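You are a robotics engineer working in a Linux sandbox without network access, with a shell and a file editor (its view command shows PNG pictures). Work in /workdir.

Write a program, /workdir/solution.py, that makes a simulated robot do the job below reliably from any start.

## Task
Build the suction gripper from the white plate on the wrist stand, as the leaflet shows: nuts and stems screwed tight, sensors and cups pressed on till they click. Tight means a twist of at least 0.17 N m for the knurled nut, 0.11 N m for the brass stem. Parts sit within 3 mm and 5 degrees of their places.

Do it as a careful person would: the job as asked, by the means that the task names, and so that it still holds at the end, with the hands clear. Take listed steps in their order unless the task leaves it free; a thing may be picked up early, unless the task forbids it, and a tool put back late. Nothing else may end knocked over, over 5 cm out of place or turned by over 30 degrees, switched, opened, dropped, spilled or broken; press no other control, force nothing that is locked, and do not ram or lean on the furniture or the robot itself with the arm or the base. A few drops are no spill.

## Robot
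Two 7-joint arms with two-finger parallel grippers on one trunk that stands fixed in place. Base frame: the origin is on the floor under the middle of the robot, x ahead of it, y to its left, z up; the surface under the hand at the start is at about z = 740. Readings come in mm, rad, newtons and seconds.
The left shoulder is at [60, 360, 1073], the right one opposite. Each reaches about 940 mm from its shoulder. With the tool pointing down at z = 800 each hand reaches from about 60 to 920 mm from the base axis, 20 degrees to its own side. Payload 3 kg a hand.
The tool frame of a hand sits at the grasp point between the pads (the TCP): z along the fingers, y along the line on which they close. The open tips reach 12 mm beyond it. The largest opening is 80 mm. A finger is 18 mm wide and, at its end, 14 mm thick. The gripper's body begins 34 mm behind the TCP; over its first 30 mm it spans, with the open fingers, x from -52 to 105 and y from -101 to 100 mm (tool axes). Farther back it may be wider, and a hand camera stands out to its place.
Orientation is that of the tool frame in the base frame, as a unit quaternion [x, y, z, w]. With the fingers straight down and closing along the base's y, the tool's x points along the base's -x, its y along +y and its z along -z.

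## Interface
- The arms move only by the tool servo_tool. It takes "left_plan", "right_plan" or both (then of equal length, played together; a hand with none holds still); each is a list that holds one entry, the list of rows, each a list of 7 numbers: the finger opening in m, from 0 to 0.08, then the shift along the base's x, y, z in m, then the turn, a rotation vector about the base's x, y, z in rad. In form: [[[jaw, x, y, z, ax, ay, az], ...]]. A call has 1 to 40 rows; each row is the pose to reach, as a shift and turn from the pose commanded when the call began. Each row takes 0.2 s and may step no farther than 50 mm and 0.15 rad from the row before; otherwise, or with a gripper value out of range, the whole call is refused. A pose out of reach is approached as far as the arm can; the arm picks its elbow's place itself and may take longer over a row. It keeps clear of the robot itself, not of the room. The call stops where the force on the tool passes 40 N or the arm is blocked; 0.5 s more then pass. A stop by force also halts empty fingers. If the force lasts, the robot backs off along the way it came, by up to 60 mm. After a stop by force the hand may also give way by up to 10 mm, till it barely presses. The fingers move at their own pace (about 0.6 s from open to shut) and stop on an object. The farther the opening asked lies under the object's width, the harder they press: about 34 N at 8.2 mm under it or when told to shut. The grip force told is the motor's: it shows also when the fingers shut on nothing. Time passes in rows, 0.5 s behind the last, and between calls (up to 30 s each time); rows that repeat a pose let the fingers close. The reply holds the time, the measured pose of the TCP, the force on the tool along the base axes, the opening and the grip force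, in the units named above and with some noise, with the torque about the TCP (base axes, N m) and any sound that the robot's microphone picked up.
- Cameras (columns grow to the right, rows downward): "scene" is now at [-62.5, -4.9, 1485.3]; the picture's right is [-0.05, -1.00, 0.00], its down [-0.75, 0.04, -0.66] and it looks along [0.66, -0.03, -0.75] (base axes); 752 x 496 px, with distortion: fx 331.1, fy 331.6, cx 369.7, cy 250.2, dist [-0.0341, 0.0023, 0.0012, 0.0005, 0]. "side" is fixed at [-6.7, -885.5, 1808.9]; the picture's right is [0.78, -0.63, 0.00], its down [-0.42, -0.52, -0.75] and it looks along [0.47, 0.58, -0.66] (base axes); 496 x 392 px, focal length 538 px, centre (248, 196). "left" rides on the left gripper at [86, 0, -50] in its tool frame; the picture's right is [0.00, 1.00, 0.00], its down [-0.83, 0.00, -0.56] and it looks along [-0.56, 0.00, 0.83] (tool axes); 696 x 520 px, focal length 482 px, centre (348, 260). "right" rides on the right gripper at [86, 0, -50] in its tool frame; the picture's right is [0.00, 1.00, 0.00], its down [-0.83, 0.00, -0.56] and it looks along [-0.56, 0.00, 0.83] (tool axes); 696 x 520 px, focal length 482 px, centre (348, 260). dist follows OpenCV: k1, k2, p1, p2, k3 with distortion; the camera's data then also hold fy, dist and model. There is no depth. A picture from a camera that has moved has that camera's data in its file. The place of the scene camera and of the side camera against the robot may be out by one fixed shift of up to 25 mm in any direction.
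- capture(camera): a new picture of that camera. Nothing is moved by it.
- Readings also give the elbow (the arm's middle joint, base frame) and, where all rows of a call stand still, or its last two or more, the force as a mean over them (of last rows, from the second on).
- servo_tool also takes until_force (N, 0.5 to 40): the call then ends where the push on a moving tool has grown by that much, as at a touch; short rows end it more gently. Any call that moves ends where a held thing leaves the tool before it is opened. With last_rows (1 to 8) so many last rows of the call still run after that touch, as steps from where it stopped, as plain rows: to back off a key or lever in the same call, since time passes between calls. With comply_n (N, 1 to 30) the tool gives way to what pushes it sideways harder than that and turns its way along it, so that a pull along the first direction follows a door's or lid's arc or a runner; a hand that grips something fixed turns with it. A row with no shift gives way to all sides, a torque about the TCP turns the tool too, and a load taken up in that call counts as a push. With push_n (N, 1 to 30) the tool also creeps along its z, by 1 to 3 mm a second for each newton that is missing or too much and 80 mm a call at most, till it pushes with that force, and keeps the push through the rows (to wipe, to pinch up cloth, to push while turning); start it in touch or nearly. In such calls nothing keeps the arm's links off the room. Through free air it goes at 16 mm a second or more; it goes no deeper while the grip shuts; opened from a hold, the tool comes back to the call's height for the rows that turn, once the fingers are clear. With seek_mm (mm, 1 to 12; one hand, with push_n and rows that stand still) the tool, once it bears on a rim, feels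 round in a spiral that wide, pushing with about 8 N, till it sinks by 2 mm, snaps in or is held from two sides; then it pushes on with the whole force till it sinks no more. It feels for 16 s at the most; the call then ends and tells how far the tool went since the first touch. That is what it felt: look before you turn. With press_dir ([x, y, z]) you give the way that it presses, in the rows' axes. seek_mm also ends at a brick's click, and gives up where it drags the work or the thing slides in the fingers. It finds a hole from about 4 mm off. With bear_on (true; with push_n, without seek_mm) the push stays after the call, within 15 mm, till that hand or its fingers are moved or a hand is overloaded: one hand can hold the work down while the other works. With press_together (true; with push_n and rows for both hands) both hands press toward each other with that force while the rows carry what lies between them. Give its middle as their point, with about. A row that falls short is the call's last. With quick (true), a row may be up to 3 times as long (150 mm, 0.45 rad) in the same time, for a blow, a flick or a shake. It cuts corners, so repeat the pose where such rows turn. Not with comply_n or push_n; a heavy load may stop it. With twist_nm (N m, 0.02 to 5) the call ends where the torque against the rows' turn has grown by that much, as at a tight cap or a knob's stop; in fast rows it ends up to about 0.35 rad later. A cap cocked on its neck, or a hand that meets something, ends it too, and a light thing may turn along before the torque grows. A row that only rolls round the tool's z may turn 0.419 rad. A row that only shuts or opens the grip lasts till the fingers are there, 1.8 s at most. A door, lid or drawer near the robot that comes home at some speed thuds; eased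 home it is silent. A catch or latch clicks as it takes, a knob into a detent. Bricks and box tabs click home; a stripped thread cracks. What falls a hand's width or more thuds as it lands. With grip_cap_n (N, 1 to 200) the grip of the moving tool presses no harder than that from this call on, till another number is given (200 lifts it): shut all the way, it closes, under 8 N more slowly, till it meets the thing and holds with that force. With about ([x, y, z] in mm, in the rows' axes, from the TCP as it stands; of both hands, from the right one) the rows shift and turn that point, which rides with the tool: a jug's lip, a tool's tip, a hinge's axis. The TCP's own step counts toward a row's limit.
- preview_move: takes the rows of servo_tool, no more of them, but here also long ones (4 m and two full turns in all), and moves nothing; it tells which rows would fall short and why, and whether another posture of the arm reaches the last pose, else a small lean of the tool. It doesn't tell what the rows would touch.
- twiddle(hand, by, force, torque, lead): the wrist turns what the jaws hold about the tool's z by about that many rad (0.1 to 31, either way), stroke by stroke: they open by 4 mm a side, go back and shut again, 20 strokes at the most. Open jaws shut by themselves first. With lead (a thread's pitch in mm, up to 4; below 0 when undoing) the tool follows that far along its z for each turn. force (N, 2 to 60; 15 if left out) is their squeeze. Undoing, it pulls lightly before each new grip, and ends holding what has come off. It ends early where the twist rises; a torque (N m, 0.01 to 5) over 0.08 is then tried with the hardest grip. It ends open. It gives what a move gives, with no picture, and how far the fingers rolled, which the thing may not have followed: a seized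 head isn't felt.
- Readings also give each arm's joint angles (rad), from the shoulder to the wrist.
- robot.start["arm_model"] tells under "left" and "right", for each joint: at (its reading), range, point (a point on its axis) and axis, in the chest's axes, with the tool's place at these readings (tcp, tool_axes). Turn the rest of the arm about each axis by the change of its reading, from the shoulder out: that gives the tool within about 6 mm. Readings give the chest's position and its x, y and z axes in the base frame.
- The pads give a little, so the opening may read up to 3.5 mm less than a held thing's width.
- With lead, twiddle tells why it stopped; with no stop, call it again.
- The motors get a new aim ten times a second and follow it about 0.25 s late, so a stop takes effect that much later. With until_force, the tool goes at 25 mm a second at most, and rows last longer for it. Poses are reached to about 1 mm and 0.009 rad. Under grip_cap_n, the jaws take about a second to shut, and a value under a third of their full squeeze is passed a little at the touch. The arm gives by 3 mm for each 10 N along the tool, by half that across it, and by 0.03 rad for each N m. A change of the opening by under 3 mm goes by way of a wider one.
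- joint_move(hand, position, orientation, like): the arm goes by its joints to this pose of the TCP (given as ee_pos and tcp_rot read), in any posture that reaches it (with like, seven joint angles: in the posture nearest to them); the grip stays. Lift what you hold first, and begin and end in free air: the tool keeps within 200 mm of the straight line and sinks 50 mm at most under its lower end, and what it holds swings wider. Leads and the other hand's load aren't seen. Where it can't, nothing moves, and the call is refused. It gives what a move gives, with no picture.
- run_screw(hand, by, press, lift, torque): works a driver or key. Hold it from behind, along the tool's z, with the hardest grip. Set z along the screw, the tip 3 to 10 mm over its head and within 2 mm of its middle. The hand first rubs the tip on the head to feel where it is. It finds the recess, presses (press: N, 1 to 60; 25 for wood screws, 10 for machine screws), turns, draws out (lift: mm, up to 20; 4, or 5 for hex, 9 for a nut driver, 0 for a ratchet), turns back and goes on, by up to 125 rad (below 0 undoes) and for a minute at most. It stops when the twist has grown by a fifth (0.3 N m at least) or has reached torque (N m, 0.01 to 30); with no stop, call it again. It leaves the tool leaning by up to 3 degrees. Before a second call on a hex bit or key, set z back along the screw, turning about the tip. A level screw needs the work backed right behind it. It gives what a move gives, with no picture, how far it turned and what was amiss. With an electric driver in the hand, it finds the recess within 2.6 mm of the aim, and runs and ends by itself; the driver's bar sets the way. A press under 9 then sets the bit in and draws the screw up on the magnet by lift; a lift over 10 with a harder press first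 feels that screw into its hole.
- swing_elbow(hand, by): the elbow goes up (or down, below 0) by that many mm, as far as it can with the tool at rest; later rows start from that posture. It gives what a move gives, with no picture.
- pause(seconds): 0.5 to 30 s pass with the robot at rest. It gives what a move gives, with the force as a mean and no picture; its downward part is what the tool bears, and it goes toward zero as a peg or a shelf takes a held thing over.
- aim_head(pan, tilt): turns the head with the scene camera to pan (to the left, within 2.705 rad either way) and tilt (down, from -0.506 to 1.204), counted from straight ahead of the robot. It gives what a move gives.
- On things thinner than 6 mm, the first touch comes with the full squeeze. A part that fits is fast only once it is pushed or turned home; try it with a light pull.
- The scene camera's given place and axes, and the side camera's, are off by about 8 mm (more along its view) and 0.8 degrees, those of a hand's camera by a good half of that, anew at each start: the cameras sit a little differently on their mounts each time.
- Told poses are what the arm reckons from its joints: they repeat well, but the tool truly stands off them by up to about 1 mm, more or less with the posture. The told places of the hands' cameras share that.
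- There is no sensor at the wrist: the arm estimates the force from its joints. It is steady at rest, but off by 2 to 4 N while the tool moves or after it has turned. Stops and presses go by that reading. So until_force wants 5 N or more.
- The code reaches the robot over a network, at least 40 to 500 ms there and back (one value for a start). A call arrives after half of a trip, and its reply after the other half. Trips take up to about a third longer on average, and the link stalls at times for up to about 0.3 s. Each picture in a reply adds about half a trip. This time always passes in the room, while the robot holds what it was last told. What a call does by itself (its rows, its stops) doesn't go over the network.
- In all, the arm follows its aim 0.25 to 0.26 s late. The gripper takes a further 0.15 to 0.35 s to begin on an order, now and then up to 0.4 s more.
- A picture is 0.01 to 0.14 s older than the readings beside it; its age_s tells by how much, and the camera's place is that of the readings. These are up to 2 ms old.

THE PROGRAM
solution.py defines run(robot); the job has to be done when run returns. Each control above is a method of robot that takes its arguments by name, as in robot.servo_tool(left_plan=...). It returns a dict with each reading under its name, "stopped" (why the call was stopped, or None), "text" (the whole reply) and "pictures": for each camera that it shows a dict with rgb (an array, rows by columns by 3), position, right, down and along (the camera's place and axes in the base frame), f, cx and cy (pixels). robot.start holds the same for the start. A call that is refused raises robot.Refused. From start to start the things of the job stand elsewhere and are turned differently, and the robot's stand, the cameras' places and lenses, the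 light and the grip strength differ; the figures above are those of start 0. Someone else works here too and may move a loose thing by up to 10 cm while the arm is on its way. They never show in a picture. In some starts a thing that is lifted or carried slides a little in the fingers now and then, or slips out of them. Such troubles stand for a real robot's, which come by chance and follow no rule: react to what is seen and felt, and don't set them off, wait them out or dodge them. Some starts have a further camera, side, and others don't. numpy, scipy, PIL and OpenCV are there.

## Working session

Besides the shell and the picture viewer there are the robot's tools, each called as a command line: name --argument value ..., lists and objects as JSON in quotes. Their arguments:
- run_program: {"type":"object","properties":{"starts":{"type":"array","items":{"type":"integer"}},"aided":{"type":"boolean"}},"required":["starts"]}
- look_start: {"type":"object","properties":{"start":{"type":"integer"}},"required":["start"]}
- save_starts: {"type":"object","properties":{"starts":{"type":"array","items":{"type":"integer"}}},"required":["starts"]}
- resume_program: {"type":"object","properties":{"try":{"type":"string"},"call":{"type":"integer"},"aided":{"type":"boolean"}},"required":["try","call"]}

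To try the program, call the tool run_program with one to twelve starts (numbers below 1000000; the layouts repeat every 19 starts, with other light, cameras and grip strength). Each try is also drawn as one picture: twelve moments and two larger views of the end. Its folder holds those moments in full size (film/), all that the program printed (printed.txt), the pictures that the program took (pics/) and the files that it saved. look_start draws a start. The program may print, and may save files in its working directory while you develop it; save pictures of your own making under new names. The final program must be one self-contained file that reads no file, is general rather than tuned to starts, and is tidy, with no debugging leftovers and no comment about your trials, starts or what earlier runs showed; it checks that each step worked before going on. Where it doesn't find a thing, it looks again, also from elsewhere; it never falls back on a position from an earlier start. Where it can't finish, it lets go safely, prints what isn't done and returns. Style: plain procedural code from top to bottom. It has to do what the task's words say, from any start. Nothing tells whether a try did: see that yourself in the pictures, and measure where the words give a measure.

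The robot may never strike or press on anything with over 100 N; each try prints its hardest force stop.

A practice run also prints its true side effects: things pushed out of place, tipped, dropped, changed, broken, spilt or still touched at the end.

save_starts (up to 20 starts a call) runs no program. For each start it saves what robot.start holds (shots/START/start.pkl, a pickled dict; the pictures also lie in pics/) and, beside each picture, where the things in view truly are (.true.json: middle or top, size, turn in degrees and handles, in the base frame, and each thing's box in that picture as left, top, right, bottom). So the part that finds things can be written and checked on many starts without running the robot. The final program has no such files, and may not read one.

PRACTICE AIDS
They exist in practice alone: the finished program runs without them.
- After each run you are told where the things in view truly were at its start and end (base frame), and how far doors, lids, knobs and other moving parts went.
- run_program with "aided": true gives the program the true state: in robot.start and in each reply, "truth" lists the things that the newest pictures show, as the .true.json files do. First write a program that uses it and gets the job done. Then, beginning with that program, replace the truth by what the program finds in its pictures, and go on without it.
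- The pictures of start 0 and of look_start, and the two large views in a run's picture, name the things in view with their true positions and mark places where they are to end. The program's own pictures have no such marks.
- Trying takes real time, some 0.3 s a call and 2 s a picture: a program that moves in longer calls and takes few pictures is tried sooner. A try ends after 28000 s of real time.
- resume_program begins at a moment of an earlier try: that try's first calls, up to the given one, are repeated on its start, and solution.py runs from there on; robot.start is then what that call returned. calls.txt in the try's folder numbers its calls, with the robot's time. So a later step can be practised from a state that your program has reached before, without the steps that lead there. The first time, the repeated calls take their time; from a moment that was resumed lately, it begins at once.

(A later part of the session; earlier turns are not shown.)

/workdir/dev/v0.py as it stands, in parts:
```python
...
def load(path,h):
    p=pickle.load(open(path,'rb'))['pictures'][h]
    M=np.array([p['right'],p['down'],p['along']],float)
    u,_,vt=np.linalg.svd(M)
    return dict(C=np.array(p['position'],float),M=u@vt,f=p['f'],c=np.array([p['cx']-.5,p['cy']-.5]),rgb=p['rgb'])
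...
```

```bash
cd /workdir/dev; wc -l src/*; cat src/6_handling.py | grep -v "# DEV$"
```

```text
  166 src/1_head.py
  229 src/2_pictures.py
  222 src/3_finding.py
  248 src/4_motion.py
  120 src/5_stock.py
  515 src/6_handling.py
  262 src/7_fitting.py
 1762 total
# ---------------------------------------------------------------------------------------------------------------------
# Picking up and putting down
# ---------------------------------------------------------------------------------------------------------------------

ROOM_NEEDED = (4.5, 8)


def opening_for(kind):
    return WIDTH[kind] + (12.0 if kind in SEATS else 22.0)


def seat_of(kind, offset=0.0):
    """The part as it is to sit, at this offset along the plate."""
    base = ([thing for thing in things_of("plate") if thing["fitted"] and kind in SEATS] + [the("stand")])[0]
    axes = turned(heading(base))
    return make(kind, [*(base["p"] + offset * axes[:, 0])[:2], TABLE + HOME[kind]], axes)


def on_rest(across=0.0, along=0.0):
    """The plate as it lies on its rest, this far off the middle."""
    return make("plate", placed(the("rest"), [along, across, height_of("rest")]), the("rest")["R"])


def parts_at(plate, margin):
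    """The loose small parts that reach into the plate's footprint or into this margin round it."""
    reach = SHAPES["plate"][0].max(axis=0)[:2] + margin
    return [part for part in loose(*SEATS)
            if (abs(placed(seen_from(plate, part), SKIN[part["kind"]])[:, :2]) < reach).all(axis=1).any()]


def built_before(kind):
    """What may be on the stand by the time that a part of this kind is fetched."""
    last = max(index for index, step in enumerate(STEPS) if step[0] == kind)
    return [seat_of(*step) for step in STEPS[:last]]


def grasps_of(thing, onward, fine=False):
    """Poses that hold the thing, with their costs. Onward ones take it straight to its seat, or upright if it lies."""
    kind = thing["kind"]
    floor = placed(thing, SKIN[kind])[:, 2].min() - (height_of("rest") if kind == "plate" else 0)
    if abs(thing["R"][2, 2]) > 0.9:
        turns, spot = np.arange(-36, 37, 1 if kind in SEATS else 12) * np.pi / 12, placed(thing, UP * GRIP_HEIGHT[kind])
        spot[2] = max(spot[2], middle(thing)[2])
    elif kind in SEATS:
        turns, spot = np.arange(-3, 4, 2 if onward else 1) * np.pi, placed(thing, UP * LYING_GRIP[kind])
    else:
        return
    if onward or kind == "plate":
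        pitches = [0] if tilt_of(thing) < 0.5 else [0.44]
    else:
        pitches = np.arange(-8, 5, 1 if fine else 2) * 0.11
    shifts = [(0, 0, 0)]
    if kind in HOLES:
        shifts = list(product([0], (0, -4, 4, -8, 8), (0, -6) if fine and kind == "spacer" else [0]))
    elif fine:
        shifts = list(product((0, -4, 4), (0, -3, 3), (0, -3)))
    for turn, pitch in product(turns, pitches):
        tool = tool_at([*spot, heading(thing) + turn, pitch])
        lack = max(lowest(pitch, max(floor, TABLE)) - spot[2], 0)
        off_flats = abs(wrapped(turn, np.pi / 3)) > 0.1 and kind == "stem"
        for shift in shifts:
            yield (np.append(placed(tool, shift - UP * lack / np.cos(pitch)), [heading(thing) + turn, pitch]),
                   14 * abs(pitch) + 9 * off_flats + 2 * span(shift))


def ways_to_hold(things, hands, onward, more=(), least=2.5, fine=False):
    """(hand, thing, grasp) for the grasps that have room and are in reach, the best first."""
    ways = []
    for thing in things:
        points = obstacles(others(thing) + list(more), thing["p"])
        for grasp, cost in grasps_of(thing, onward, fine):
            able = [hand for hand in hands if strain(hand, grasp) < np.inf]
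            gap = clearance(grasp, opening_for(thing["kind"]), points) if able else 0
            for hand in able if gap > least else []:
                effort = strain(hand, grasp) + abs(grasp[3] - bearing(hand, grasp)) + 3 * (hand != cell["hand"])
                ways.append((cost + effort + 100 / min(gap, 16) - 8 * just_inspected(hand, thing, grasp),
                             (hand, thing, grasp)))
    return [way for _, way in sorted(ways, key=lambda pair: pair[0])]


def has_room(thing, points, gap):
    return any(clearance(grasp, opening_for(thing["kind"]), points) > gap for grasp, _ in grasps_of(thing, True))


def just_inspected(hand, thing, grasp):
    last_hand, last_thing, last_grasp = cell["inspected"]
    return hand == last_hand and thing is last_thing and span((grasp - last_grasp)[3:]) < 0.6


def held_by(tool, thing):
    """The thing in the tool frame once the fingers have pushed it into their middle."""
    load = seen_from(tool, thing)
    return dict(load, p=load["p"] * [1, 0, 1])


def pose_for(load, place, yaw, pitch):
    """The pose that sets the load down with its middle over the place and its lowest point on it."""
    hanging = carried_by(tool_at([0, 0, 0, yaw, pitch]), load)
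    corner = placed(hanging, np.vstack(SHAPES[load["kind"]]))[:, 2].min()
    return np.append(place - [*middle(hanging)[:2], corner], [yaw, pitch])


def tipping_pitch(load):
    """The pitch that stands the load up; a nut on edge or a cup on its lip is only leaned over till it topples."""
    pitch = np.arctan2(-load["R"][0, 2], -load["R"][2, 2])
    return -0.7 if load["kind"] == "nut" or abs(pitch) > 1.3 else pitch


def free_places(things, room):
    """Places with this much room, off the plate's way, each with a merit for more room and for keeping off the edge."""
    taken = 1 - cell["bench"]
    if loose("plate"):
        corners = SHAPES["plate"][0]
        taken |= footprint(on_rest(), [np.vstack([corners, placed(seen_from(on_rest(), seat_of("plate")), corners)])])
    for thing in things:
        taken |= footprint(thing, SHAPES[thing["kind"]])
        if thing["kind"] in HOLES and thing["p"][2] < TABLE + 30:
            taken |= footprint(thing, [slab(10, 110, 0)])
    places = np.array([[x, y, TABLE] for x in range(400, 760, 18) for y in range(-540, 541, 18)])
    rooms, edges = (sample(cv2.distanceTransform(free, cv2.DIST_L2, 5) * CHART_STEP, on_chart(places))
                    for free in (1 - taken, cell["bench"]))
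    return list(zip(places[rooms > room], (np.minimum(rooms, 65) / 4 + np.minimum(edges, 150) / 12)[rooms > room]))


def ledges(things):
    """Free places on the holder and on the plate, with their merits; beside them a hand that lies over has room."""
    spots = {"holder": [(-68, 0), (68, 0)] + [(x, y) for x in (-28, 28) for y in (-40, 40)],
             "plate": [(side * x, y) for side in (-1, 1) for x in (58, 105, 145, 180) for y in (-17, 17)]}
    places = [(placed(thing, [x, y, height_of(thing["kind"])]), 0 if thing["fitted"] else 15)
              for thing in things for x, y in spots.get(thing["kind"], [])]
    return [(place, merit) for place, merit in places
            if all(span(place - thing["p"]) > 40 for thing in things if thing["kind"] in SEATS)]


def ways_to_put(hand, load, start, pitch, takers, things):
    """Poses that put the load down where one of the takers can pick it up onward, the best first."""
    kind, tipping = load["kind"], abs(pitch - start[4]) > 0.5
    future, yaws = things + built_before(kind), start[3] + np.arange(-9, 10) * np.pi / 6
    if kind == "plate":
        places = [(on_rest(y)["p"], -0.75 * abs(y)) for y in range(-27, 28, 3) if not parts_at(on_rest(y), 3)]
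        yaws = [start[3] + wrapped(heading(the("rest")) - start[3], np.pi)]
    else:
        places = free_places(future, span(SKIN[kind][:, :2]).max() + 27) + (ledges(things) if pitch < -0.9 else [])
    options = []
    for place, merit in places:
        ease = [strain(taker, np.append(place + 20 * UP, [bearing(taker, place), 0])) for taker in takers]
        for yaw in yaws if min(ease) < np.inf else []:
            pose = np.append(place + 25 * UP, [yaw, pitch])
            effort = strain(hand, pose) + abs(yaw - start[3]) + 2 * tipping * abs(winding(hand, pose))
            if effort < np.inf:
                options.append((effort + np.minimum(ease, 30).sum() + span(place - start[:3]) / 60 - merit, place, yaw))
    now, later = obstacles(things), obstacles(things if tipping else future)
    needed = ROOM_NEEDED[0] if kind == "plate" or tipping else ROOM_NEEDED[1] + 2
    for _, place, yaw in sorted(options, key=lambda option: option[0]):
        pose = pose_for(load, place, yaw, pitch)
        pose[2] = np.clip(lowest(pitch), pose[2], pose[2] + (1 if tipping and pitch < -0.9 else 10))
        if clearance(pose, opening_for(kind), now) > needed - 1 \
                and any(min(strain(taker, grasp) for taker in takers) < np.inf
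                        and clearance(grasp, opening_for(kind), later) > needed + 0.3
                        for grasp, _ in grasps_of(carried_by(tool_at(pose), load), True)):
            yield pose


def path_over(start, goal, things, load=None):
    """The corners from a pose in free air to just over the goal and down to it."""
    return route(start, raised(goal, 40) if load else backed(goal, 60), 60, things, load) + [goal]


def pick_up(hand, thing, grasp):
    kind = thing["kind"]
    cell["inspected"] = (None, None, None)
    if span((pose_of(hand) - grasp)[3:]) > 0.05:
        travel(hand, backed(grasp, 55))
    move(hand, backed(grasp, 36))
    move(hand, grasp, until_force=12)
    if span(tool_of(hand)["p"] - grasp[:3]) > 2.5:
        raise Setback(f"the fingers did not get round the {kind}")
    load = held_by(tool_of(hand), thing)
    set_jaw(hand, 0, grip_cap_n=200)
    if not WIDTH[kind] - 7 < reading(hand, "opening") < WIDTH[kind] + 3:
        raise Setback(f"the fingers did not close on the {kind}")
    cell["things"], cell["load"] = others(thing), load
    move(hand, *([raised(grasp, 3)] if grasp[4] else []), backed(grasp, 55), pace=25)


def check_load(hand):
    """Measures how the load sits in the fingers; returns whether it is still about as it was picked up."""
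    load, tool = cell["load"], tool_of(hand)
    kind = load["kind"]
    view = look(hand)
    view["floor"] = len(view["light"]) - 2
    features = [([piece], "rgb") for piece in HOLES.get(kind, [])] + [(SHAPES[kind], "rgb")]
    slide, turn = (0.05, 0) if kind in HOLES else (0.3, 0.1 if kind == "stem" else 0.01)
    slack = [slide, 1, 3, 0.002, 0.004, turn]
    held, share = fit([view], carried_by(tool, load), features, slack, (5, 3, 1.5, 0.8), turned(heading(tool)))
    cell["load"] = seen_from(tool, held)
    return span((cell["load"]["p"] - load["p"]) * [1, 1, 0.4]) < 2.5 and share > 0.35


def let_go(hand, opening, distance=55):
    """Opens the fingers and draws them back; what is left of a push makes that way shorter."""
    cell["load"] = None
    set_jaw(hand, np.clip(reading(hand, "opening") + 8 * (cell["jaw"][hand] == 0), opening, 80))
    move(hand, backed(pose_of(hand), distance), pace=30, until_force=30)


def release(hand):
    """Lets go of the load where it rests and keeps its new place."""
    thing = carried_by(tool_of(hand), cell["load"])
    if tilt_of(thing) < 0.5:
        levels = supports(thing["p"]) + [TABLE + height_of("rest")] * (thing["kind"] == "plate")
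        level = min(levels, key=lambda z: abs(z - thing["p"][2]))
        thing.update(p=np.append(thing["p"][:2], level), R=turned(heading(thing)))
    cell["things"].append(dict(thing, moves=thing["moves"] + 1))
    let_go(hand, opening_for(thing["kind"]))


def put_down(hand, pose):
    travel(hand, raised(pose, 30))
    check_load(hand)
    move(hand, raised(pose, 12))
    move(hand, raised(pose, -1), pace=3, until_force=7)
    release(hand)


def set_down(hand):
    """Puts the load on a free place nearby or, failing that, on what is under it."""
    start, load = pose_of(hand), cell["load"]
    for pose in unlike(ways_to_put(hand, load, start, start[4], [hand], cell["things"]), 10):
        if can_reach(hand, *path_over(start, pose, cell["things"], load)):
            return put_down(hand, pose)
    move(hand, raised(start, lowest(start[4]) - start[2]), until_force=7)
    let_go(hand, opening_for(load["kind"]))


def plan_shift(things, takers):
    """A way to move one of the things to where a taker can go on with it: (hand, thing, grasp, pose to put it)."""
    lying = [thing for thing in things if tilt_of(thing) > 0.5]
    for tipping, fine in ((True, False), (False, False), (False, True)):
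        ways = ways_to_hold(lying if tipping else things, SIDE, tipping, least=2 if fine else 4, fine=fine)
        for hand, thing, grasp in ways[:30 if fine else 10]:
            work_with(hand)
            there = path_over(pose_of(hand), grasp, cell["things"])
            if not can_reach(hand, *there):
                continue
            load, clear = held_by(tool_at(grasp), thing), backed(grasp, 55)
            puts = ways_to_put(hand, load, grasp, tipping_pitch(load) if tipping else grasp[4], takers, others(thing))
            useful = (pose for pose in puts if tipping or thing["kind"] == "plate" or span(pose - grasp) > 40)
            for pose in unlike(useful, 12):
                if can_reach(hand, *there[:-1], *path_over(clear, pose, others(thing), load)):
                    return hand, thing, grasp, pose
    return None


def carry_out(plan):
    """Takes the next step of a planned shift, first a close look and then the move; returns whether there is a plan."""
    if plan and just_inspected(*plan[:3]):
        pick_up(*plan[:3])
        put_down(plan[0], plan[3])
    elif plan:
        inspect(*plan[:3])
    return bool(plan)


def unlike(poses, count):
    """The first few poses that differ clearly from those before them."""
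    tried = []
    for pose in poses:
        if all(span((pose - other) / [120, 120, 120, 0.4, 0.4]) > 1 for other in tried):
            yield pose
            tried.append(pose)
            if len(tried) == count:
                return


def pinches(thing):
    """(merit, grasp, opening) for the low, slanting grasps that catch at least the near edge of a part."""
    body, points = placed(thing, SKIN[thing["kind"]]), obstacles(others(thing), thing["p"])
    yaws = heading(the("stand")) + np.arange(48) * np.pi / 24
    for yaw, pitch, margin in product(yaws, np.linspace(-0.6, -1.23, 10), (8, 20)):
        level = body @ turned(yaw)
        centre, opening = (level.min(axis=0) + level.max(axis=0)) / 2, np.ptp(level[:, 1]) + margin
        height = lowest(pitch, max(body[:, 2].min(), TABLE))
        nearing = (np.array([*(turned(yaw) @ (centre + [short, 0, 0]))[:2], height, yaw, pitch])
                   for short in range(30, -1, -2) if opening < 80)
        for grasp in list(takewhile(lambda pose: clearance(pose, opening, points) > 1, nearing))[-1:]:
            local = (body - grasp[:3]) @ tool_at(grasp)["R"]
            caught = np.mean((abs(local[:, 0]) < 9) & (local[:, 2] < 12))
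            if caught > 0.02:
                yield 150 * min(caught, 0.3) + margin / 4, grasp, opening


def draw_out(thing):
    """Draws a small part that no proper grasp reaches into the open; returns whether there was a way."""
    ways = []
    for (merit, grasp, opening), hand in product(pinches(thing), SIDE):
        grasp = grasp + [0, 0, 0, wrapped(winding(hand, grasp)) - winding(hand, grasp), 0]
        if strain(hand, grasp) < np.inf:
            ways.append((strain(hand, grasp) - merit + 3 * (hand != cell["hand"]), hand, grasp, opening))
    for _, hand, grasp, opening in sorted(ways, key=lambda way: way[0])[:40]:
        work_with(hand)
        if can_reach(hand, *path_over(pose_of(hand), grasp, cell["things"])):
            cell["jaw"][hand] = opening
            travel(hand, backed(grasp, 60))
            move(hand, grasp, pace=10, until_force=12)
            set_jaw(hand, 0, grip_cap_n=7)
            cell["things"], cell["load"] = others(thing), held_by(tool_of(hand), thing)
            move(hand, backed(grasp, 100), pace=12)
            set_down(hand)
            return True
    return False


def overlap(thing, points):
    """How many of the points lie inside the box round the thing."""
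    local, corners = (points - thing["p"]) @ thing["R"], SKIN[thing["kind"]]
    return ((local > corners.min(axis=0)) & (local < corners.max(axis=0))).all(axis=1).sum()


def strokes(spacer, points):
    """(start, shift) for the shut fingers: across the top of a spacer on edge, or else from on it into the open."""
    top = np.append(middle(spacer)[:2], placed(spacer, SKIN["spacer"])[:, 2].max() + 12)
    if tilt_of(spacer) > 1:
        for across in np.outer([1, -1], spacer["R"][:, 2] * [1, 1, 0]):
            yield top - 8 * UP - 32 * across, 45 * across
        return
    for distance, angle in product(range(30, 171, 20), np.arange(24) * np.pi / 12):
        way = distance * turned(angle)[:, 0]
        flat = make("spacer", [*(top + way)[:2], TABLE], turned(heading(spacer)))
        passed = [overlap(dict(spacer, p=spacer["p"] + share * way), points) for share in np.linspace(0, 1, 9)]
        if max(passed) <= passed[0] and not overlap(flat, points) and has_room(flat, points, ROOM_NEEDED[1]):
            for along in (0, -25, 25):
                yield top + along * flat["R"][:, 0], way


def nudge(spacer):
    """Tips over or slides free a spacer that cannot be gripped as it lies; returns whether there was a way."""
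    points = obstacles(others(spacer), spacer["p"])
    for start, way in strokes(spacer, points):
        for pitch, hand, turn in product((0, 0.15, 0.3, 0.5), SIDE, sorted(np.arange(-6, 7) / 4, key=abs)):
            first = np.append(start, [bearing(hand, start) + turn, pitch])
            last = first + [*way, 0, 0]
            if all(strain(hand, pose) < 10 and clearance(pose, 0, points) > 4 for pose in np.linspace(first, last, 9)):
                cell["jaw"][hand] = 0.0
                travel(hand, raised(first, 30))
                move(hand, first, pace=5, until_force=8)
                if tilt_of(spacer) > 1:
                    move(hand, last, pace=5, until_force=15)
                else:
                    send(hand, np.zeros((10, 6)), push_n=8, press_dir=[0, 0, -1])
                    move(hand, pose_of(hand) + last - first, pace=5, push_n=8, press_dir=[0, 0, -1])
                let_go(hand, 0)
                survey()
                return True
    return False


def end_grasps(hand, plate, goal, points):
    """Grasps on this hand's end of the plate, in pairs for where it lies and its goal; deep and roomy ones first."""
    def grasp_on(thing, distance, height):
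        spot = placed(thing, [SIDE[hand] * np.sign(thing["R"][1, 0]) * distance, 0, 0]) + height * UP
        yaw = -SIDE[hand] * np.pi / 2
        return np.array([*spot[:2], max(spot[2], lowest(0)), yaw + wrapped(heading(thing) - yaw, np.pi), 0])

    options = []
    for distance, height in product(range(115, 186, 10), (0, 10, 16)):
        pair = grasp_on(plate, distance, height), grasp_on(goal, distance, height)
        if max(strain(hand, grasp) for grasp in pair) < np.inf:
            gap = min(clearance(*way, points) for way in product(pair, (WIDTH["plate"], opening_for("plate"))))
            options += [(height - gap, pair)] * bool(gap > 1)
    return [pair for _, pair in sorted(options, key=lambda option: option[0])]


def move_both(pivot, corners, pace, force):
    """Shifts and turns both hands as one about the pivot, till they meet that force."""
    rows = [[*step[:3], 0, 0, step[3]] for step in between(np.array([np.zeros(5), *corners]), pace, 0.06)]
    send("left", rows, **as_plan("right", rows), about=(pivot - tool_of("right")["p"]).tolist(), until_force=force)
    cell["aim"]["right"] = tool_of("right")


def carry_by_ends(plate, goal, pairs):
    """Lifts the plate with both hands, past the stand's flange and over all else, and sets it down at the goal."""
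    opening = opening_for("plate")
    height = max(route(first, last, opening, others(plate), held_by(tool_at(first), plate))[0][2] - first[2]
                 for first, last in pairs.values())
    sideways = turned(heading(plate))[:2, 1]
    offset = (plate["p"] - the("stand")["p"])[:2] @ sideways
    away = np.sign(offset) * max(74 - abs(offset), 0) * sideways
    corners = [[0, 0, 8, 0, 0], [*away, 14, 0, 0], [*away, height, 0, 0],
               [*(goal["p"] - plate["p"])[:2], height, wrapped(heading(goal) - heading(plate), np.pi), 0]]
    park(cell["hand"])
    try:
        for hand, (grasp, _) in pairs.items():
            cell["jaw"][hand] = opening
            move(hand, *route(pose_of(hand), raised(grasp, 40), opening, cell["things"]))
            move(hand, grasp, until_force=12)
        for hand in SIDE:
            set_jaw(hand, 0, grip_cap_n=20)
            if abs(reading(hand, "opening") - WIDTH["plate"]) > 4:
                raise Setback("the fingers did not close on the end of the plate")
        move_both(plate["p"], corners, 15, 25)
        stopped = cell["reply"]["stopped"]
        move_both(goal["p"], [[0, 0, -height, 0, 0]], max(height / 35, 3), 8)
        if stopped:
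            raise Setback(f"the plate did not get to its rest: {stopped}")
    finally:
        for hand in SIDE:
            set_jaw(hand, opening)
        for hand in SIDE:
            let_go(hand, opening)


def lay_back(plate):
    """One move toward getting a plate whose middle no hand can get at onto its rest; returns whether there was one."""
    points = obstacles(others(plate) + built_before("plate"))
    for along, across in product((0, -35, 35, -70, 70), (0, -9, 9, -18, 18, -27, 27)):
        goal = on_rest(across, along)
        pairs = {hand: end_grasps(hand, plate, goal, points) for hand in SIDE}
        if all(pairs.values()) and not parts_at(goal, 6) and has_room(goal, points, ROOM_NEEDED[0] + 0.3):
            if not carry_out(plan_shift(parts_at(plate, 16), SIDE)):
                carry_by_ends(plate, goal, {hand: pairs[hand][0] for hand in SIDE})
                survey()
            return True
    return carry_out(plan_shift(parts_at(on_rest(), 24) + parts_at(plate, 24), SIDE))


def shift(things, takers):
    """One move toward getting one of the things free, upright and to a taker; returns whether there was one."""
    near = [other for other in loose(*SEATS) if other["moves"] < 2
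            and 0 < min(span(other["p"] - thing["p"]) for thing in things) < 130]
    things = [thing for thing in things if thing["moves"] < 6]
    return (carry_out(plan_shift(things, takers))
            or any(nudge(thing) for thing in things if thing["kind"] == "spacer")
            or carry_out(plan_shift(near, SIDE))
            or any(draw_out(thing) for thing in things
                   if thing["kind"] in SEATS and not (upright(thing) and ways_to_hold([thing], SIDE, True))))


def is_awkward(thing):
    """Whether a part lies, stands on something, or could no longer be picked up when its turn comes."""
    small = thing["kind"] in SEATS
    return (not upright(thing) or thing["p"][2] > TABLE + (5 if small else 30)
            or not ways_to_hold([thing], SIDE, True, built_before(thing["kind"]), ROOM_NEEDED[small]))


def make_room():
    """Stands up what lies, and moves the parts that could no longer be picked up once the plate is on."""
    for _ in range(60):
        large = obstacles(things_of("stand", "spacer", "rest", "holder"))
        if any(lay_back(plate) for plate in loose("plate") if not has_room(plate, large, 2.5)):
            continue
        groups = (list(filter(is_awkward, loose(*kinds))) for kinds in (["plate"], SEATS))
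        if not any(shift(awkward, SIDE) for awkward in groups if awkward):
            return


def hand_over(giver, taker):
    """The taker, whose fingers are round the load, grips it; then the giver lets go and draws back."""
    thing = carried_by(tool_of(giver), cell["load"])
    set_jaw(taker, 0, grip_cap_n=200)
    if abs(reading(taker, "opening") - WIDTH[thing["kind"]]) > 4:
        set_jaw(taker, 80)
        move(taker, backed(pose_of(taker), 55))
        raise Setback(f"the {taker} hand did not get hold of the {thing['kind']}")
    let_go(giver, 80)
    cell["hand"], cell["load"] = taker, held_by(tool_of(taker), thing)


def turn_over(hand):
    """Holds the plate on end; the other hand takes it by the top, gives it half a turn and hands it back."""
    helper, load = OTHER[hand], cell["load"]
    level = np.array([the("stand")["p"][0] - 160, 0, TABLE + 270, -2.4 * SIDE[hand], 0])
    on_end, half_turn = level + [0, 0, 0, 0, np.pi / 2], [0, 0, 0, np.pi * SIDE[hand], 0]
    top = np.append(middle(carried_by(tool_at(on_end), load)) + 172 * UP, level[3:]) + half_turn
    travel(hand, level, pace=20)
    move(hand, on_end)
    cell["jaw"][helper] = 80.0
    move(helper, *route(pose_of(helper), raised(top, 60), 80, []), top)
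    hand_over(hand, helper)
    move(helper, top + half_turn)
    move(hand, backed(on_end, -3), pace=15)
    hand_over(helper, hand)
    cell["load"] = load
    park(helper)
    move(hand, level)
    check_load(hand)


def fetch(hand, kind):
    """Ends with a part of this kind upright in this hand."""
    for _ in range(14):
        if not loose(kind):
            raise Setback(f"no loose {kind} is to be seen")
        ways = ways_to_hold(filter(upright, loose(kind)), [hand], True)[:12]
        if ways:
            work_with(hand)
        way = next((way for way in ways if can_reach(hand, *path_over(pose_of(hand), way[2], cell["things"]))), None)
        if way and just_inspected(*way):
            pick_up(*way)
            return turn_over(hand) if way[1]["face down"] else None
        if way:
            inspect(*way)
        elif not shift(loose(kind), [hand]):
            break
    raise Setback(f"no {kind} can be picked up")
```

```bash
cd /workdir/dev; cat src/4_motion.py src/7_fitting.py | grep -v "# DEV$"
```

```text
# ---------------------------------------------------------------------------------------------------------------------
# Room and reach
# ---------------------------------------------------------------------------------------------------------------------

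def skin(pieces, step):
    """Points all over the pieces' faces, about a step apart."""
    points = []
    for corners in (piece[face] for piece in pieces for face in ConvexHull(piece).simplices):
        count = int(span(corners - np.roll(corners, 1, axis=0)).max() / step) + 1
        points += [np.array([i, j, count - i - j]) @ corners / count
                   for i in range(count + 1) for j in range(count + 1 - i)]
    points = np.array(points)
    points = points[np.argsort(-span(points))]
    return points[np.unique(np.round(points / step), axis=0, return_index=True)[1]]


SKIN = {kind: skin(pieces, {"leaflet": 14, "holder": 8, "plate": 7}.get(kind, 5)) for kind, pieces in SHAPES.items()}
# Boxes in the tool frame round the gripper's body, the block on its back, the camera with its arm, and the wrist.
# They reach far back, so a pose that is clear can also be left along the fingers.
HAND_BOXES = [[(low, -half_width, -290), (high, half_width, front)] for low, high, half_width, front in (
    (-25, 25, 101, -34), (-52, 0, 21, -35), (68, 96, 21, -40), (0, 109, 21, -54), (-33, 33, 101, -65),
    (-54, 54, 101, -95))]


def obstacles(things, near=None):
    points = np.vstack([np.zeros(3)] + [placed(thing, SKIN[thing["kind"]]) for thing in things])
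    return points if near is None else points[span(points - near[:3]) < 330]


def tool_at(pose):
    return make("tool", pose[:3], turned(pose[3], np.pi - pose[4]))


def backed(pose, distance, aside=0.0):
    """The pose drawn back along the fingers and shifted away from the camera's side."""
    return np.append(placed(tool_at(pose), [-aside, 0, -distance]), pose[3:])


def raised(pose, height):
    return pose + [0, 0, height, 0, 0]


def lowest(pitch, floor=TABLE):
    """The least height of the tool with the fingertips over the floor and the block on its back over the bench."""
    sine, cosine = np.sin(pitch), np.cos(pitch)
    return 2.2 + max(floor + 12 * cosine + 9 * abs(sine), TABLE - 52 * sine - 35 * cosine)


def clearance(pose, opening, points, load=None):
    """The gap between the hand with its load and the points; 0 where the hand would touch the bench."""
    pad, tip, root = opening / 2 + np.array([0, 14, 27])
    boxes = [[(-9, -tip, -8), (9, -pad, 12)], [(-9, pad, -8), (9, tip, 12)], [(-12, -root, -34), (12, root, -8)],
             *HAND_BOXES]
    frame = tool_at(pose)
    if pose[2] + (np.array(boxes) * frame["R"][2]).min(axis=1).sum(axis=1).min() < TABLE + 1.5:
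        return 0.0
    if load:
        corners = placed(load, SKIN[load["kind"]])
        boxes.append([corners.min(axis=0), corners.max(axis=0)])
    local = (points - frame["p"]) @ frame["R"]
    return min(span(local - np.clip(local, low, high)).min(initial=99) for low, high in boxes)


def shoulder(hand):
    return np.add(cell["robot"].start["chest position"], cell["arms"][hand]["point"][0])


def bearing(hand, place):
    way = place[:3] - shoulder(hand)
    return np.arctan2(way[1], way[0])


def winding(hand, pose):
    """About how far the last joint stands from the middle of its range."""
    return pose[3] - bearing(hand, pose) - SIDE[hand] * np.mean(cell["arms"][hand]["range"][6])


def strain(hand, pose):
    """A rough cost for coming near the arm's limits at this pose; inf beyond them."""
    fingers = tool_at(pose)["R"][:, 2]
    flange = pose[:3] - 207 * fingers - shoulder(hand)
    stretch = np.hypot(flange @ fingers, span(np.cross(flange, fingers)) - 88)
    outward = fingers @ turned(bearing(hand, pose))[:, 0]
    crossing = span((flange + shoulder(hand) - shoulder(OTHER[hand]))[:2]) < 290
    if crossing or not 230 < stretch < 705 or abs(winding(hand, pose)) > 2.72 or outward > 0.15 + stretch / 900:
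        return np.inf
    return max(stretch - 640, 0) / 6 + 8 * max(abs(winding(hand, pose)) - 1.9, 0) + 10 * max(outward - 0.2, 0)


# ---------------------------------------------------------------------------------------------------------------------
# Moving the arms
# ---------------------------------------------------------------------------------------------------------------------

def reading(hand, name):
    return np.array(cell["reply"][f"{hand}_{name}"], float)


def tool_of(hand):
    return make("tool", reading(hand, "ee_pos"), Rotation.from_quat(reading(hand, "tcp_rot")).as_matrix())


def pose_of(hand):
    aim = cell["aim"][hand]
    rough = bearing(hand, aim["p"]) + SIDE[hand] * reading(hand, "joint angles")[6]
    return np.append(aim["p"], [rough + wrapped(heading(aim) - rough), np.arctan2(-aim["R"][2, 0], -aim["R"][2, 2])])


def rows_to(hand, poses):
    aim = cell["aim"][hand]
    return [np.append(pose[:3] - aim["p"], Rotation.from_matrix(tool_at(pose)["R"] @ aim["R"].T).as_rotvec())
            for pose in poses]


def as_plan(hand, rows):
    return {f"{hand}_plan": [[[cell["jaw"][hand] / 1000] + (np.array(row) / [1000, 1000, 1000, 1, 1, 1]).tolist()
                              for row in rows]]}


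def send(hand, rows, **options):
    """Plays rows of shifts and turns, and keeps track of the commanded pose from which the next ones count."""
    cell["reply"] = cell["robot"].servo_tool(**as_plan(hand, rows), **options)
    cell["heard"] += " ".join(line for line in cell["reply"]["text"].splitlines() if line.startswith("heard"))
    aim, now = cell["aim"][hand], tool_of(hand)
    shift = aim["p"] + rows[-1][:3] - now["p"]
    turn = (Rotation.from_rotvec(rows[-1][3:]) * Rotation.from_matrix(aim["R"] @ now["R"].T)).as_rotvec()
    trust = 0.7 if span(shift) < 1.8 and span(turn) < 0.02 and not cell["reply"]["stopped"] else 0.0
    axes = Rotation.from_rotvec(trust * turn).as_matrix() @ now["R"]
    cell["aim"][hand] = make("tool", now["p"] + trust * shift, axes)
    if cell["load"] and hand == cell["hand"] and reading(hand, "opening") < 4:
        kind, cell["load"] = cell["load"]["kind"], None
        raise Setback(f"the {kind} has slipped out of the fingers")
    if not {"until_force", "push_n", "twist_nm"} & set(options):
        if cell["reply"]["stopped"] and (cell["load"] or "left the tool" not in cell["reply"]["stopped"]):
            raise Setback(f"the {hand} arm was stopped: {cell['reply']['stopped']}")
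        if (span(shift) > 6 or span(turn) > 0.06) and now["p"][2] + shift[2] < HIGH_UP:
            raise Setback(f"the {hand} arm fell short")


def between(corners, shift, turn):
    """Poses along the lines between the corners, no more than a shift and a turn apart; each corner comes twice."""
    poses = []
    for start, end in zip(corners, corners[1:]):
        count = np.ceil(max(span((end - start)[:3]) / shift, span((end - start)[3:]) / turn) - 0.01)
        if count > 0:
            poses += list(np.linspace(start, end, int(count) + 1)[1:]) + [end]
    return poses or [corners[-1]]


def move(hand, *corners, pace=45, **options):
    poses = between([pose_of(hand), *corners], pace, 0.135)
    while poses:
        turns = np.cumsum(span(np.diff(np.array([pose_of(hand)] + poses)[:, 3:], axis=0)))
        count = min(np.searchsorted(turns, 3.0), 40)
        send(hand, rows_to(hand, poses[:count]), **options)
        poses = [] if cell["reply"]["stopped"] else poses[count:]


def set_jaw(hand, opening, rows=1, **options):
    cell["jaw"][hand] = float(opening)
    send(hand, np.zeros((rows, 6)), **options)


def roll(hand, angle, step=0.41, **options):
    """Turns the upright hand clockwise as seen from above, sinking as a thread would."""
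    angles = np.linspace(0, angle, int(abs(angle) / step) + 2)[1:]
    send(hand, np.outer(angles, [0, 0, -LEAD / (2 * np.pi), 0, 0, -1]), **options)


def route(start, goal, opening, things, load=None):
    """The corners of the lowest way up, across and down that keeps well clear of the things."""
    points = obstacles(things)
    for z in np.arange(max(start[2], goal[2]), 1260, 20):
        ends = [raised(start, z - start[2]), raised(goal, z - goal[2])]
        if all(clearance(pose, opening, points, load) > 16 for pose in between(ends, 20, 0.12)):
            return ends + [goal]
    raise Setback("there is no clear way")


def can_reach(hand, *corners):
    rows = rows_to(hand, between([pose_of(hand), *corners], 400, 0.9))
    try:
        return "every row is in reach" in cell["robot"].preview_move(**as_plan(hand, rows))["text"]
    except cell["robot"].Refused:
        return False


def park(hand):
    goal = np.array([380.0, 560 * SIDE[hand], TABLE + 300, 0, 0])
    if span(pose_of(hand) - goal) > 10:
        move(hand, *route(pose_of(hand), goal, cell["jaw"][hand], cell["things"]))


def unwind(hand):
    """Brings back the arm's plain posture once its shoulder joints have wound far against each other."""
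    if abs(reading(hand, "joint angles")[2]) > 1.0:
        park(hand)
        like = np.array(cell["arms"][hand]["at"]) * [0, 1, 0, 1, 0, 1, 0]
        like[[0, 6]] = -SIDE[hand] * bearing(hand, pose_of(hand))
        cell["reply"] = cell["robot"].joint_move(hand=hand, position=reading(hand, "ee_pos").tolist(),
                                                 orientation=reading(hand, "tcp_rot").tolist(), like=like.tolist())
        cell["aim"][hand] = tool_of(hand)


def work_with(hand):
    """Gets the other arm out of the way."""
    park(OTHER[hand])
    cell["hand"] = hand


def travel(hand, goal, pace=45):
    work_with(hand)
    move(hand, *route(pose_of(hand), goal, max(cell["jaw"][hand], reading(hand, "opening")), cell["things"],
                      cell["load"]), pace=pace)


def look(hand):
    """A view from the hand's camera, whose told place is brought in line with the told pose of the tool."""
    picture = cell["robot"].capture(camera=hand)["pictures"][hand]
    offsets = cell["offsets"][hand]
    offsets.append(picture["position"] - placed(tool_of(hand), CAMERA_IN_TOOL))
    return make_view(hand, dict(picture, position=picture["position"] - np.median(offsets[-5:], axis=0)))


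def look_from(hand, pose):
    travel(hand, pose)
    return look(hand)


def look_closely(hand, pose, above=0.0):
    """Two views, a steep and a slanting one, of the place where the fingers would be at this pose."""
    points, views = obstacles(cell["things"]), []
    work_with(hand)
    unwind(hand)
    for distance, aside in ((110, 40), (50, 0)):
        spots = [backed(pose, distance + above + more, shift) for more in range(0, 200, 15) for shift in (aside, 0)]
        spots = (spot for spot in spots
                 if strain(hand, spot) < np.inf and clearance(spot, cell["jaw"][hand], points) > 17
                 and (strain(hand, spot) == 0 or can_reach(hand, *route(pose_of(hand), spot, 80, cell["things"]))))
        views.append(look_from(hand, next(spots, backed(pose, distance + above))))
    return views


# ---------------------------------------------------------------------------------------------------------------------
# Fitting the parts
# ---------------------------------------------------------------------------------------------------------------------

def choose_hand(seat):
    """The hand for a seat, and its pose with the part home."""
    kind, options = seat["kind"], []
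    points = obstacles(cell["things"] if kind in SEATS else [], seat["p"])
    points = points[points[:, 2] > seat["p"][2] + GRIP_HEIGHT[kind] - 13]
    for hand in SIDE:
        detour = 0 if ways_to_hold(filter(upright, loose(kind)), [hand], True) else 8
        for quarter in range(-6, 7, 1 if kind in SEATS else 2):
            pose = np.append(placed(seat, UP * GRIP_HEIGHT[kind]), [heading(seat) + quarter * np.pi / 2, 0])
            gap = clearance(pose, opening_for(kind), points)
            if gap > 3 or kind == "nut":
                options.append((2 * strain(hand, pose) + abs(winding(hand, pose)) + detour + 2 * (hand != cell["hand"])
                                + (0 if kind == "nut" else 100 / min(gap, 12)), hand, pose))
    for cost, hand, pose in sorted(options, key=lambda option: option[0]):
        if cost < np.inf:
            work_with(hand)
            if can_reach(hand, *path_over(pose_of(hand), pose, cell["things"])):
                return hand, pose
    raise Setback(f"no hand reaches the place of the {kind}")


def look_at_seat(hand, pose, kind):
    cell["jaw"][hand] = opening_for(kind)
    return look_closely(hand, pose, above=0 if kind in SEATS else 40)


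def measure_seat(views, kind, offset):
    """The part as it is to sit, by what the views show of the stand, the plate or the stem that takes it."""
    if kind == "cup":
        stem = part_on(seat_of("stem", offset), views)
        if not stem:
            raise Setback("the stem for the cup is not to be seen")
        stem = dict(stem, p=np.append(stem["p"][:2], TABLE + HOME["stem"]), R=turned(heading(stem)))
        stem, share = fit(views, stem, features_of(stem), [2, 2, 0.2, 0, 0, 0.1], (1.5, 1))
        seat = make(kind, placed(stem, (HOME[kind] - HOME["stem"]) * UP), seat_of(kind)["R"])
    elif kind in SEATS:
        plate, fitted = the("plate"), [thing for thing in things_of(*SEATS) if thing["fitted"]]
        holes = [rim for rim in HOLES["plate"]
                 if all(span(placed(plate, rim.mean(axis=0)) - thing["p"]) > 20 for thing in fitted)]
        plate = fit(views, plate, coloured("plate") + [(holes, "dark")], [2, 2, 0.5, 0, 0, 0.01], (4, 2, 1))[0]
        seat = make(kind, placed(plate, [offset, 0, HOME[kind] - HOME["plate"]]), plate["R"])
        seat, share = fit(views, seat, SEAT_MARKS[kind], [1, 1, 0.2, 0, 0, 0], (2, 1, 0.7))
    else:
        stand, share = fit(views, the("stand"), features_of(the("stand")), [3, 3, 0, 0, 0, 0.002], (4, 2, 1))
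        seat = make(kind, placed(stand, UP * HOME[kind]), stand["R"])
    if share < 0.2:
        raise Setback(f"the place of the {kind} is not to be seen")
    return seat


def part_on(seat, views):
    """The part that the views show on this seat, or None."""
    kind, found = seat["kind"], []
    for lift in np.arange(0, MEETS[kind] + 1, 3.5):
        for yaw in (0, 0.35, 0.7) if kind == "stem" else (0,):
            guess = dict(make(kind, seat["p"] + lift * UP, turned(heading(seat) + yaw)), fitted=True)
            lean = 0.02 if kind in SEATS else 0.005
            part, share = fit(views, guess, features_of(guess), [2, 2, 2, lean, lean, 0.2], (3, 1.5, 1))
            found.append(dict(part, score=share if kind in HOLES else (2 * likeness(views, part) + share) / 3))
    part = max(found, key=lambda thing: thing["score"])
    return part if part["score"] > 0.42 else None


def height_over(hand, seat):
    return carried_by(tool_of(hand), cell["load"])["p"][2] - seat["p"][2]


def squared(pose, seat):
    return np.append(pose[:3], [pose[3] + wrapped(heading(seat) - pose[3], np.pi / 2), 0])


def bring_over(hand, pose, seat):
    """Brings the load from the front to just over its seat."""
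    kind = seat["kind"]
    pose = squared(pose, seat)
    if kind in SEATS:
        in_front = np.array([pose[0] - 150, pose[1], pose_of(hand)[2], *pose[3:]])
        move(hand, *route(pose_of(hand), in_front, WIDTH[kind], cell["things"], cell["load"])[:2])
    travel(hand, raised(pose, MEETS[kind] + 22), pace=20)
    if not check_load(hand):
        raise Setback(f"the {kind} has slid in the fingers")
    pose[:3] += seat["p"] - carried_by(tool_at(pose), cell["load"])["p"]
    move(hand, raised(pose, MEETS[kind] + 4), pace=15)


def insert(hand, seat):
    """Lowers the load till it has entered its seat, feeling for the way in if need be."""
    kind = seat["kind"]
    move(hand, raised(pose_of(hand), -1.5 - height_over(hand, seat)), pace=4 if kind in HOLES else 2.5, until_force=8)
    for search in ({}, {"seek_mm": 4}):
        if height_over(hand, seat) > ENTERED[kind]:
            send(hand, np.zeros((6, 6)), push_n=8, **search)
    if height_over(hand, seat) > ENTERED[kind]:
        note_part(None)
        raise Setback(f"the {kind} does not go in")
    note_part(dict(carried_by(tool_of(hand), cell["load"]), fitted=True))


def note_part(part):
    """Keeps the part that is on the present seat, or None."""
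    cell["things"] = others(cell["part"]) + ([part] if part else [])
    cell["part"] = part


def press_home(hand, seat):
    """Presses the load down, harder each time, till it clicks; if nothing was heard, it has to stand a light pull."""
    for force in (12, 17, 23, 30):
        if not clicked():
            move(hand, raised(pose_of(hand), -MEETS[seat["kind"]] - force / 2), pace=1.2, until_force=force)
    if not clicked():
        move(hand, raised(pose_of(hand), 6), pace=1.2, until_force=6)
        if not cell["reply"]["stopped"] or height_over(hand, seat) > 2:
            raise Setback(f"the {seat['kind']} did not click")


def clicked():
    return "snap" in cell["heard"] or "click" in cell["heard"]


def room_to_roll(hand):
    """How far the hand can turn clockwise and back, with a margin."""
    return np.abs(cell["reply"][f"{hand} joints allow a turn about the tool's z of"]) - 0.2


def spin(hand, angle):
    """Turns what the fingers hold clockwise; returns how far the hand went."""
    room = room_to_roll(hand)[0]
    roll(hand, min(angle, room), twist_nm=1.5)
    return room - room_to_roll(hand)[0]


def wrench(hand, kind):
    """Turns the part with a hard grip till it stands still and its edges prise the fingers apart.

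    Returns the twist that it bore then, which is what the reading drops by on letting go; None if it kept turning.
    """
    set_jaw(hand, 0, grip_cap_n=32)
    openings = [reading(hand, "opening")]
    while len(openings) < 10 and openings[-1] < min(openings) + 0.6:
        spin(hand, 0.15)
        openings.append(reading(hand, "opening"))
    twist = reading(hand, "ft_torque")[2]
    set_jaw(hand, WIDTH[kind] + 9)
    return twist - reading(hand, "ft_torque")[2] if openings[-1] >= min(openings) + 0.6 else None


def screw_tight(hand, seat):
    """Runs the load down its thread with a light grip, stroke by stroke, and then tightens it."""
    kind = seat["kind"]
    turns = spin(hand, 3.5) / (2 * np.pi)
    let_go(hand, WIDTH[kind] + 9, 4)
    for _ in range(int(TURNS[kind]) + 8):
        roll(hand, -room_to_roll(hand)[1])
        height = GRIP_HEIGHT[kind] + 1 + max(TURNS[kind] - turns, 0)
        move(hand, np.append(seat["p"] + height * UP, [pose_of(hand)[3], 0]))
        while turns > TURNS[kind] and room_to_roll(hand)[0] > 1.4:
            twist = wrench(hand, kind)
            if twist is None:
                break
            if twist > TIGHT[kind] + 0.06:
                return
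        set_jaw(hand, 0, grip_cap_n=8)
        turns += spin(hand, 7) / (2 * np.pi)
        set_jaw(hand, WIDTH[kind] + 9)
    raise Setback(f"the {kind} does not get tight")


def fit_part(kind, offset):
    """Puts one part in its place, makes it fast and checks how it sits; one that is there already is gripped anew."""
    make_room()
    if cell["part"]:
        hand, pose, seat = cell["seat"]
        cell["jaw"][hand] = opening_for(kind)
        grasp = np.append(placed(cell["part"], UP * GRIP_HEIGHT[kind]), pose[3:])
        grasp[2] = max(grasp[2], pose[2])
        travel(hand, raised(grasp, 50))
        move(hand, grasp, until_force=12)
        cell["load"] = held_by(tool_of(hand), cell["part"])
        set_jaw(hand, 0, grip_cap_n=8 if kind in TIGHT else 200)
    else:
        hand, pose = choose_hand(seat_of(kind, offset))
        seat = measure_seat(look_at_seat(hand, pose, kind), kind, offset)
        fetch(hand, kind)
        cell["seat"], cell["heard"] = (hand, pose, seat), ""
        bring_over(hand, pose, seat)
    insert(hand, seat)
    if kind in TIGHT:
        screw_tight(hand, seat)
    elif kind in SEATS:
        press_home(hand, seat)
    else:
        move(hand, squared(pose_of(hand), seat))
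    let_go(hand, opening_for(kind))
    part = part_on(seat, look_at_seat(hand, pose, kind))
    if not part or span((part["p"] - seat["p"])[:2]) > 3 or part["p"][2] > seat["p"][2] + 2.8 \
            or tilt_of(part) > np.radians(5):
        raise Setback(f"the {kind} does not sit right")
    note_part(dict(part, p=np.append(part["p"][:2], TABLE + HOME[kind]), R=turned(heading(part))))
    cell["part"] = cell["seat"] = None


def clear_hand():
    """After a setback: sets down what the hand carries, or lets go of what sits on the stand, and draws back."""
    hand = cell["hand"]
    if cell["load"] and not cell["part"]:
        move(hand, backed(pose_of(hand), 50), pace=15, until_force=25)
        set_down(hand)
    elif pose_of(hand)[2] < HIGH_UP:
        let_go(hand, cell["jaw"][hand])


def recover():
    """Frees the hand and looks whether the part that it was fitting has stayed on its seat."""
    clear_hand()
    if cell["seat"]:
        hand, pose, seat = cell["seat"]
        note_part(part_on(seat, look_at_seat(hand, pose, seat["kind"])))
        cell["seat"] = cell["part"] and cell["seat"]


def run(robot):
    start = robot.start
    cell.update(robot=robot, reply=start, arms=start["arm_model"], things=[], tint={}, heard="", hand="left",
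                load=None, seat=None, part=None, inspected=(None, None, None), jaw={hand: 80.0 for hand in SIDE},
                mount={hand: np.zeros(6) for hand in SIDE}, offsets={hand: [] for hand in SIDE})
    cell["aim"] = {hand: tool_of(hand) for hand in SIDE}
    steps, setbacks = STEPS, 0
    while steps and setbacks < 14:
        try:
            if setbacks:
                recover()
            if setbacks or not cell["things"]:
                survey()
            fit_part(*steps[0])
            steps, setbacks = steps[1:], 0
        except (Setback, robot.Refused) as setback:
            print(f"Setback with the {steps[0][0]}: {setback}")
            setbacks += 1
    try:
        if steps:
            clear_hand()
        park(cell["hand"])
    except (Setback, robot.Refused) as setback:
        print(f"The hand could not be drawn clear: {setback}")
    if steps:
        print("Not done:", ", ".join(f"{kind} at {offset} mm" for kind, offset in steps))
    else:
        print("The suction gripper is built.")
```

```bash
cd /workdir/runs/044_start142; python - <<'E'
import glob,json,re,numpy as np
calls={int(l.split()[0]):l.split() for l in open('calls.txt')}
rows=[]
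for f in glob.glob('pics/*.json'):
    n,c=re.match(r'pics/(\d+)_(\w+)\.json',f).groups(); n=int(n)
    if not 330<n<860: continue
    d=json.load(open(f))
    if c in('left','right'):
        r,dn,a=(np.array(d[k]) for k in('right','down','along'))
        x=-.83*dn-.56*a; z=-.56*dn+.83*a
        p=np.array(d['position'])-86*x+50*z
        rows.append((n,calls[n][1],c,np.round(p).astype(int).tolist(),round(float(z[2]),2)))
    else: rows.append((n,calls[n][1],c))
for r in sorted(rows): print(*r)
E
```

```text
354 576.5 left [660, -16, 941] -1.0
356 579.2 left [660, 24, 881] -1.0
359 588.3 left [660, 36, 942] -1.0
361 590.8 left [660, 76, 881] -1.0
364 599.5 left [446, 158, 865] -1.0
366 602.5 left [436, 197, 805] -1.0
374 625.0 left [660, 76, 865] -1.0
435 722.3 left [660, 36, 942] -1.0
437 723.8 left [660, 76, 881] -1.0
441 727.8 right [659, -75, 942] -1.0
443 734.9 right [660, -114, 882] -1.0
446 736.8 right [467, 25, 873] -1.0
449 739.8 right [435, 1, 813] -1.0
457 747.5 right [660, -114, 860] -1.0
492 810.6 right [659, -73, 942] -1.0
494 813.7 right [660, -114, 881] -1.0
497 820.9 right [659, 6, 942] -1.0
499 822.5 right [659, -34, 882] -1.0
502 832.2 right [493, 106, 872] -1.0
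504 833.9 right [453, 108, 813] -1.0
512 839.4 right [660, -34, 860] -1.0
547 884.7 right [659, 7, 942] -1.0
549 886.4 right [659, -33, 881] -1.0
553 891.2 left [660, 95, 941] -1.0
555 892.6 left [659, 135, 882] -1.0
558 914.1 left [426, 111, 873] -1.0
560 916.4 left [405, 144, 812] -1.0
570 929.8 left [659, 95, 941] -1.0
572 932.0 left [659, 134, 881] -1.0
574 934.2 left [445, 420, 1100] -0.98
577 938.9 left [596, 419, 1100] -0.98
579 941.2 left [750, 419, 1100] -0.98
581 968.9 left [740, 149, 1100] -0.98
583 972.7 left [596, 150, 1100] -0.98
585 974.4 left [445, 149, 1100] -0.98
587 977.1 left [519, 110, 900] -0.94
589 978.8 left [519, 220, 900] -0.94
592 979.9 right [445, -419, 1100] -0.98
594 983.3 right [594, -419, 1100] -0.98
596 986.1 right [749, -419, 1100] -0.98
598 993.9 right [739, -150, 1101] -0.98
600 995.5 right [594, -150, 1100] -0.98
602 997.3 right [444, -150, 1101] -0.98
604 999.6 right [520, -119, 901] -0.94
606 1001.3 right [519, -9, 901] -0.94
609 1003.0 right [449, -560, 1101] -0.98
611 1006.1 right [700, -579, 1100] -0.98
613 1007.6 right [760, -329, 1101] -0.98
615 1013.6 right [679, -59, 1101] -0.98
617 1015.4 right [559, -250, 1101] -0.98
619 1017.1 right [400, -30, 1101] -0.98
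622 1019.4 left [451, 559, 1100] -0.98
624 1021.2 left [700, 579, 1100] -0.98
626 1022.9 left [760, 329, 1100] -0.98
628 1026.0 left [680, 59, 1100] -0.98
630 1027.8 left [560, 249, 1100] -0.98
632 1043.6 left [401, 30, 1100] -0.98
636 1048.0 left [660, 95, 941] -1.0
638 1050.3 left [660, 135, 881] -1.0
641 1054.7 left [622, 437, 873] -1.0
643 1058.6 left [627, 476, 812] -1.0
652 1070.5 left [445, 420, 1100] -0.98
654 1072.8 left [596, 420, 1100] -0.98
656 1094.2 left [750, 419, 1100] -0.98
658 1100.1 left [740, 150, 1100] -0.98
660 1101.8 left [596, 150, 1100] -0.98
662 1102.5 left [445, 149, 1100] -0.98
664 1104.5 left [519, 110, 900] -0.94
666 1107.8 left [519, 220, 900] -0.94
669 1114.0 right [444, -420, 1100] -0.98
671 1116.8 right [595, -420, 1100] -0.98
673 1120.9 right [750, -419, 1101] -0.98
675 1127.8 right [739, -150, 1101] -0.98
678 1129.0 right [594, -150, 1101] -0.98
680 1132.7 right [445, -150, 1100] -0.98
682 1138.2 right [520, -119, 901] -0.94
684 1139.8 right [519, -9, 901] -0.94
686 1140.5 right [449, -559, 1101] -0.98
688 1142.9 right [700, -579, 1101] -0.98
690 1146.1 right [759, -329, 1101] -0.98
692 1149.0 right [679, -59, 1101] -0.98
694 1153.1 right [560, -250, 1100] -0.98
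696 1159.6 right [400, -29, 1101] -0.98
699 1163.6 left [451, 559, 1101] -0.98
701 1165.4 left [700, 579, 1100] -0.98
703 1167.5 left [760, 329, 1100] -0.98
705 1169.2 left [680, 59, 1100] -0.98
707 1170.9 left [560, 249, 1100] -0.98
709 1174.0 left [401, 30, 1100] -0.98
714 1182.4 left [674, 472, 872] -0.98
716 1184.1 left [654, 488, 805] -0.98
724 1192.9 left [528, 234, 788] -0.98
737 1222.5 right [513, 228, 874] -0.9
740 1227.0 right [504, 222, 803] -0.9
754 1244.8 right [444, -420, 1101] -0.98
756 1274.7 right [595, -420, 1101] -0.98
758 1281.1 right [749, -419, 1100] -0.98
760 1282.7 right [739, -149, 1100] -0.98
762 1283.4 right [594, -151, 1101] -0.98
764 1285.4 right [445, -150, 1101] -0.98
766 1288.8 right [520, -120, 900] -0.94
768 1292.5 right [519, -9, 900] -0.94
771 1295.3 left [445, 419, 1100] -0.98
773 1299.4 left [596, 419, 1100] -0.98
775 1305.5 left [750, 420, 1100] -0.98
777 1306.7 left [739, 149, 1100] -0.98
779 1311.5 left [595, 149, 1100] -0.98
781 1313.2 left [446, 149, 1101] -0.98
783 1313.9 left [520, 109, 900] -0.94
785 1316.5 left [519, 220, 900] -0.94
788 1320.8 left [450, 559, 1101] -0.98
790 1323.7 left [701, 579, 1100] -0.98
792 1331.3 left [760, 329, 1100] -0.98
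794 1333.1 left [680, 58, 1100] -0.98
796 1334.9 left [560, 249, 1101] -0.98
798 1337.0 left [400, 29, 1100] -0.98
801 1338.8 right [450, -560, 1101] -0.98
803 1340.5 right [699, -579, 1101] -0.98
805 1343.6 right [759, -329, 1101] -0.98
807 1345.0 right [679, -59, 1101] -0.98
809 1351.8 right [560, -249, 1101] -0.98
811 1354.3 right [399, -29, 1101] -0.98
817 1359.9 left [507, 203, 872] -0.98
819 1362.4 left [523, 224, 805] -0.98
827 1389.9 left [455, 91, 788] -0.98
837 1403.0 right [447, 78, 874] -0.9
840 1408.7 right [441, 68, 803] -0.9
851 1449.1 right [444, -420, 1101] -0.98
853 1456.0 right [594, -419, 1100] -0.98
855 1457.7 right [749, -419, 1101] -0.98
857 1458.6 right [739, -149, 1100] -0.98
859 1465.8 right [595, -150, 1100] -0.98
```

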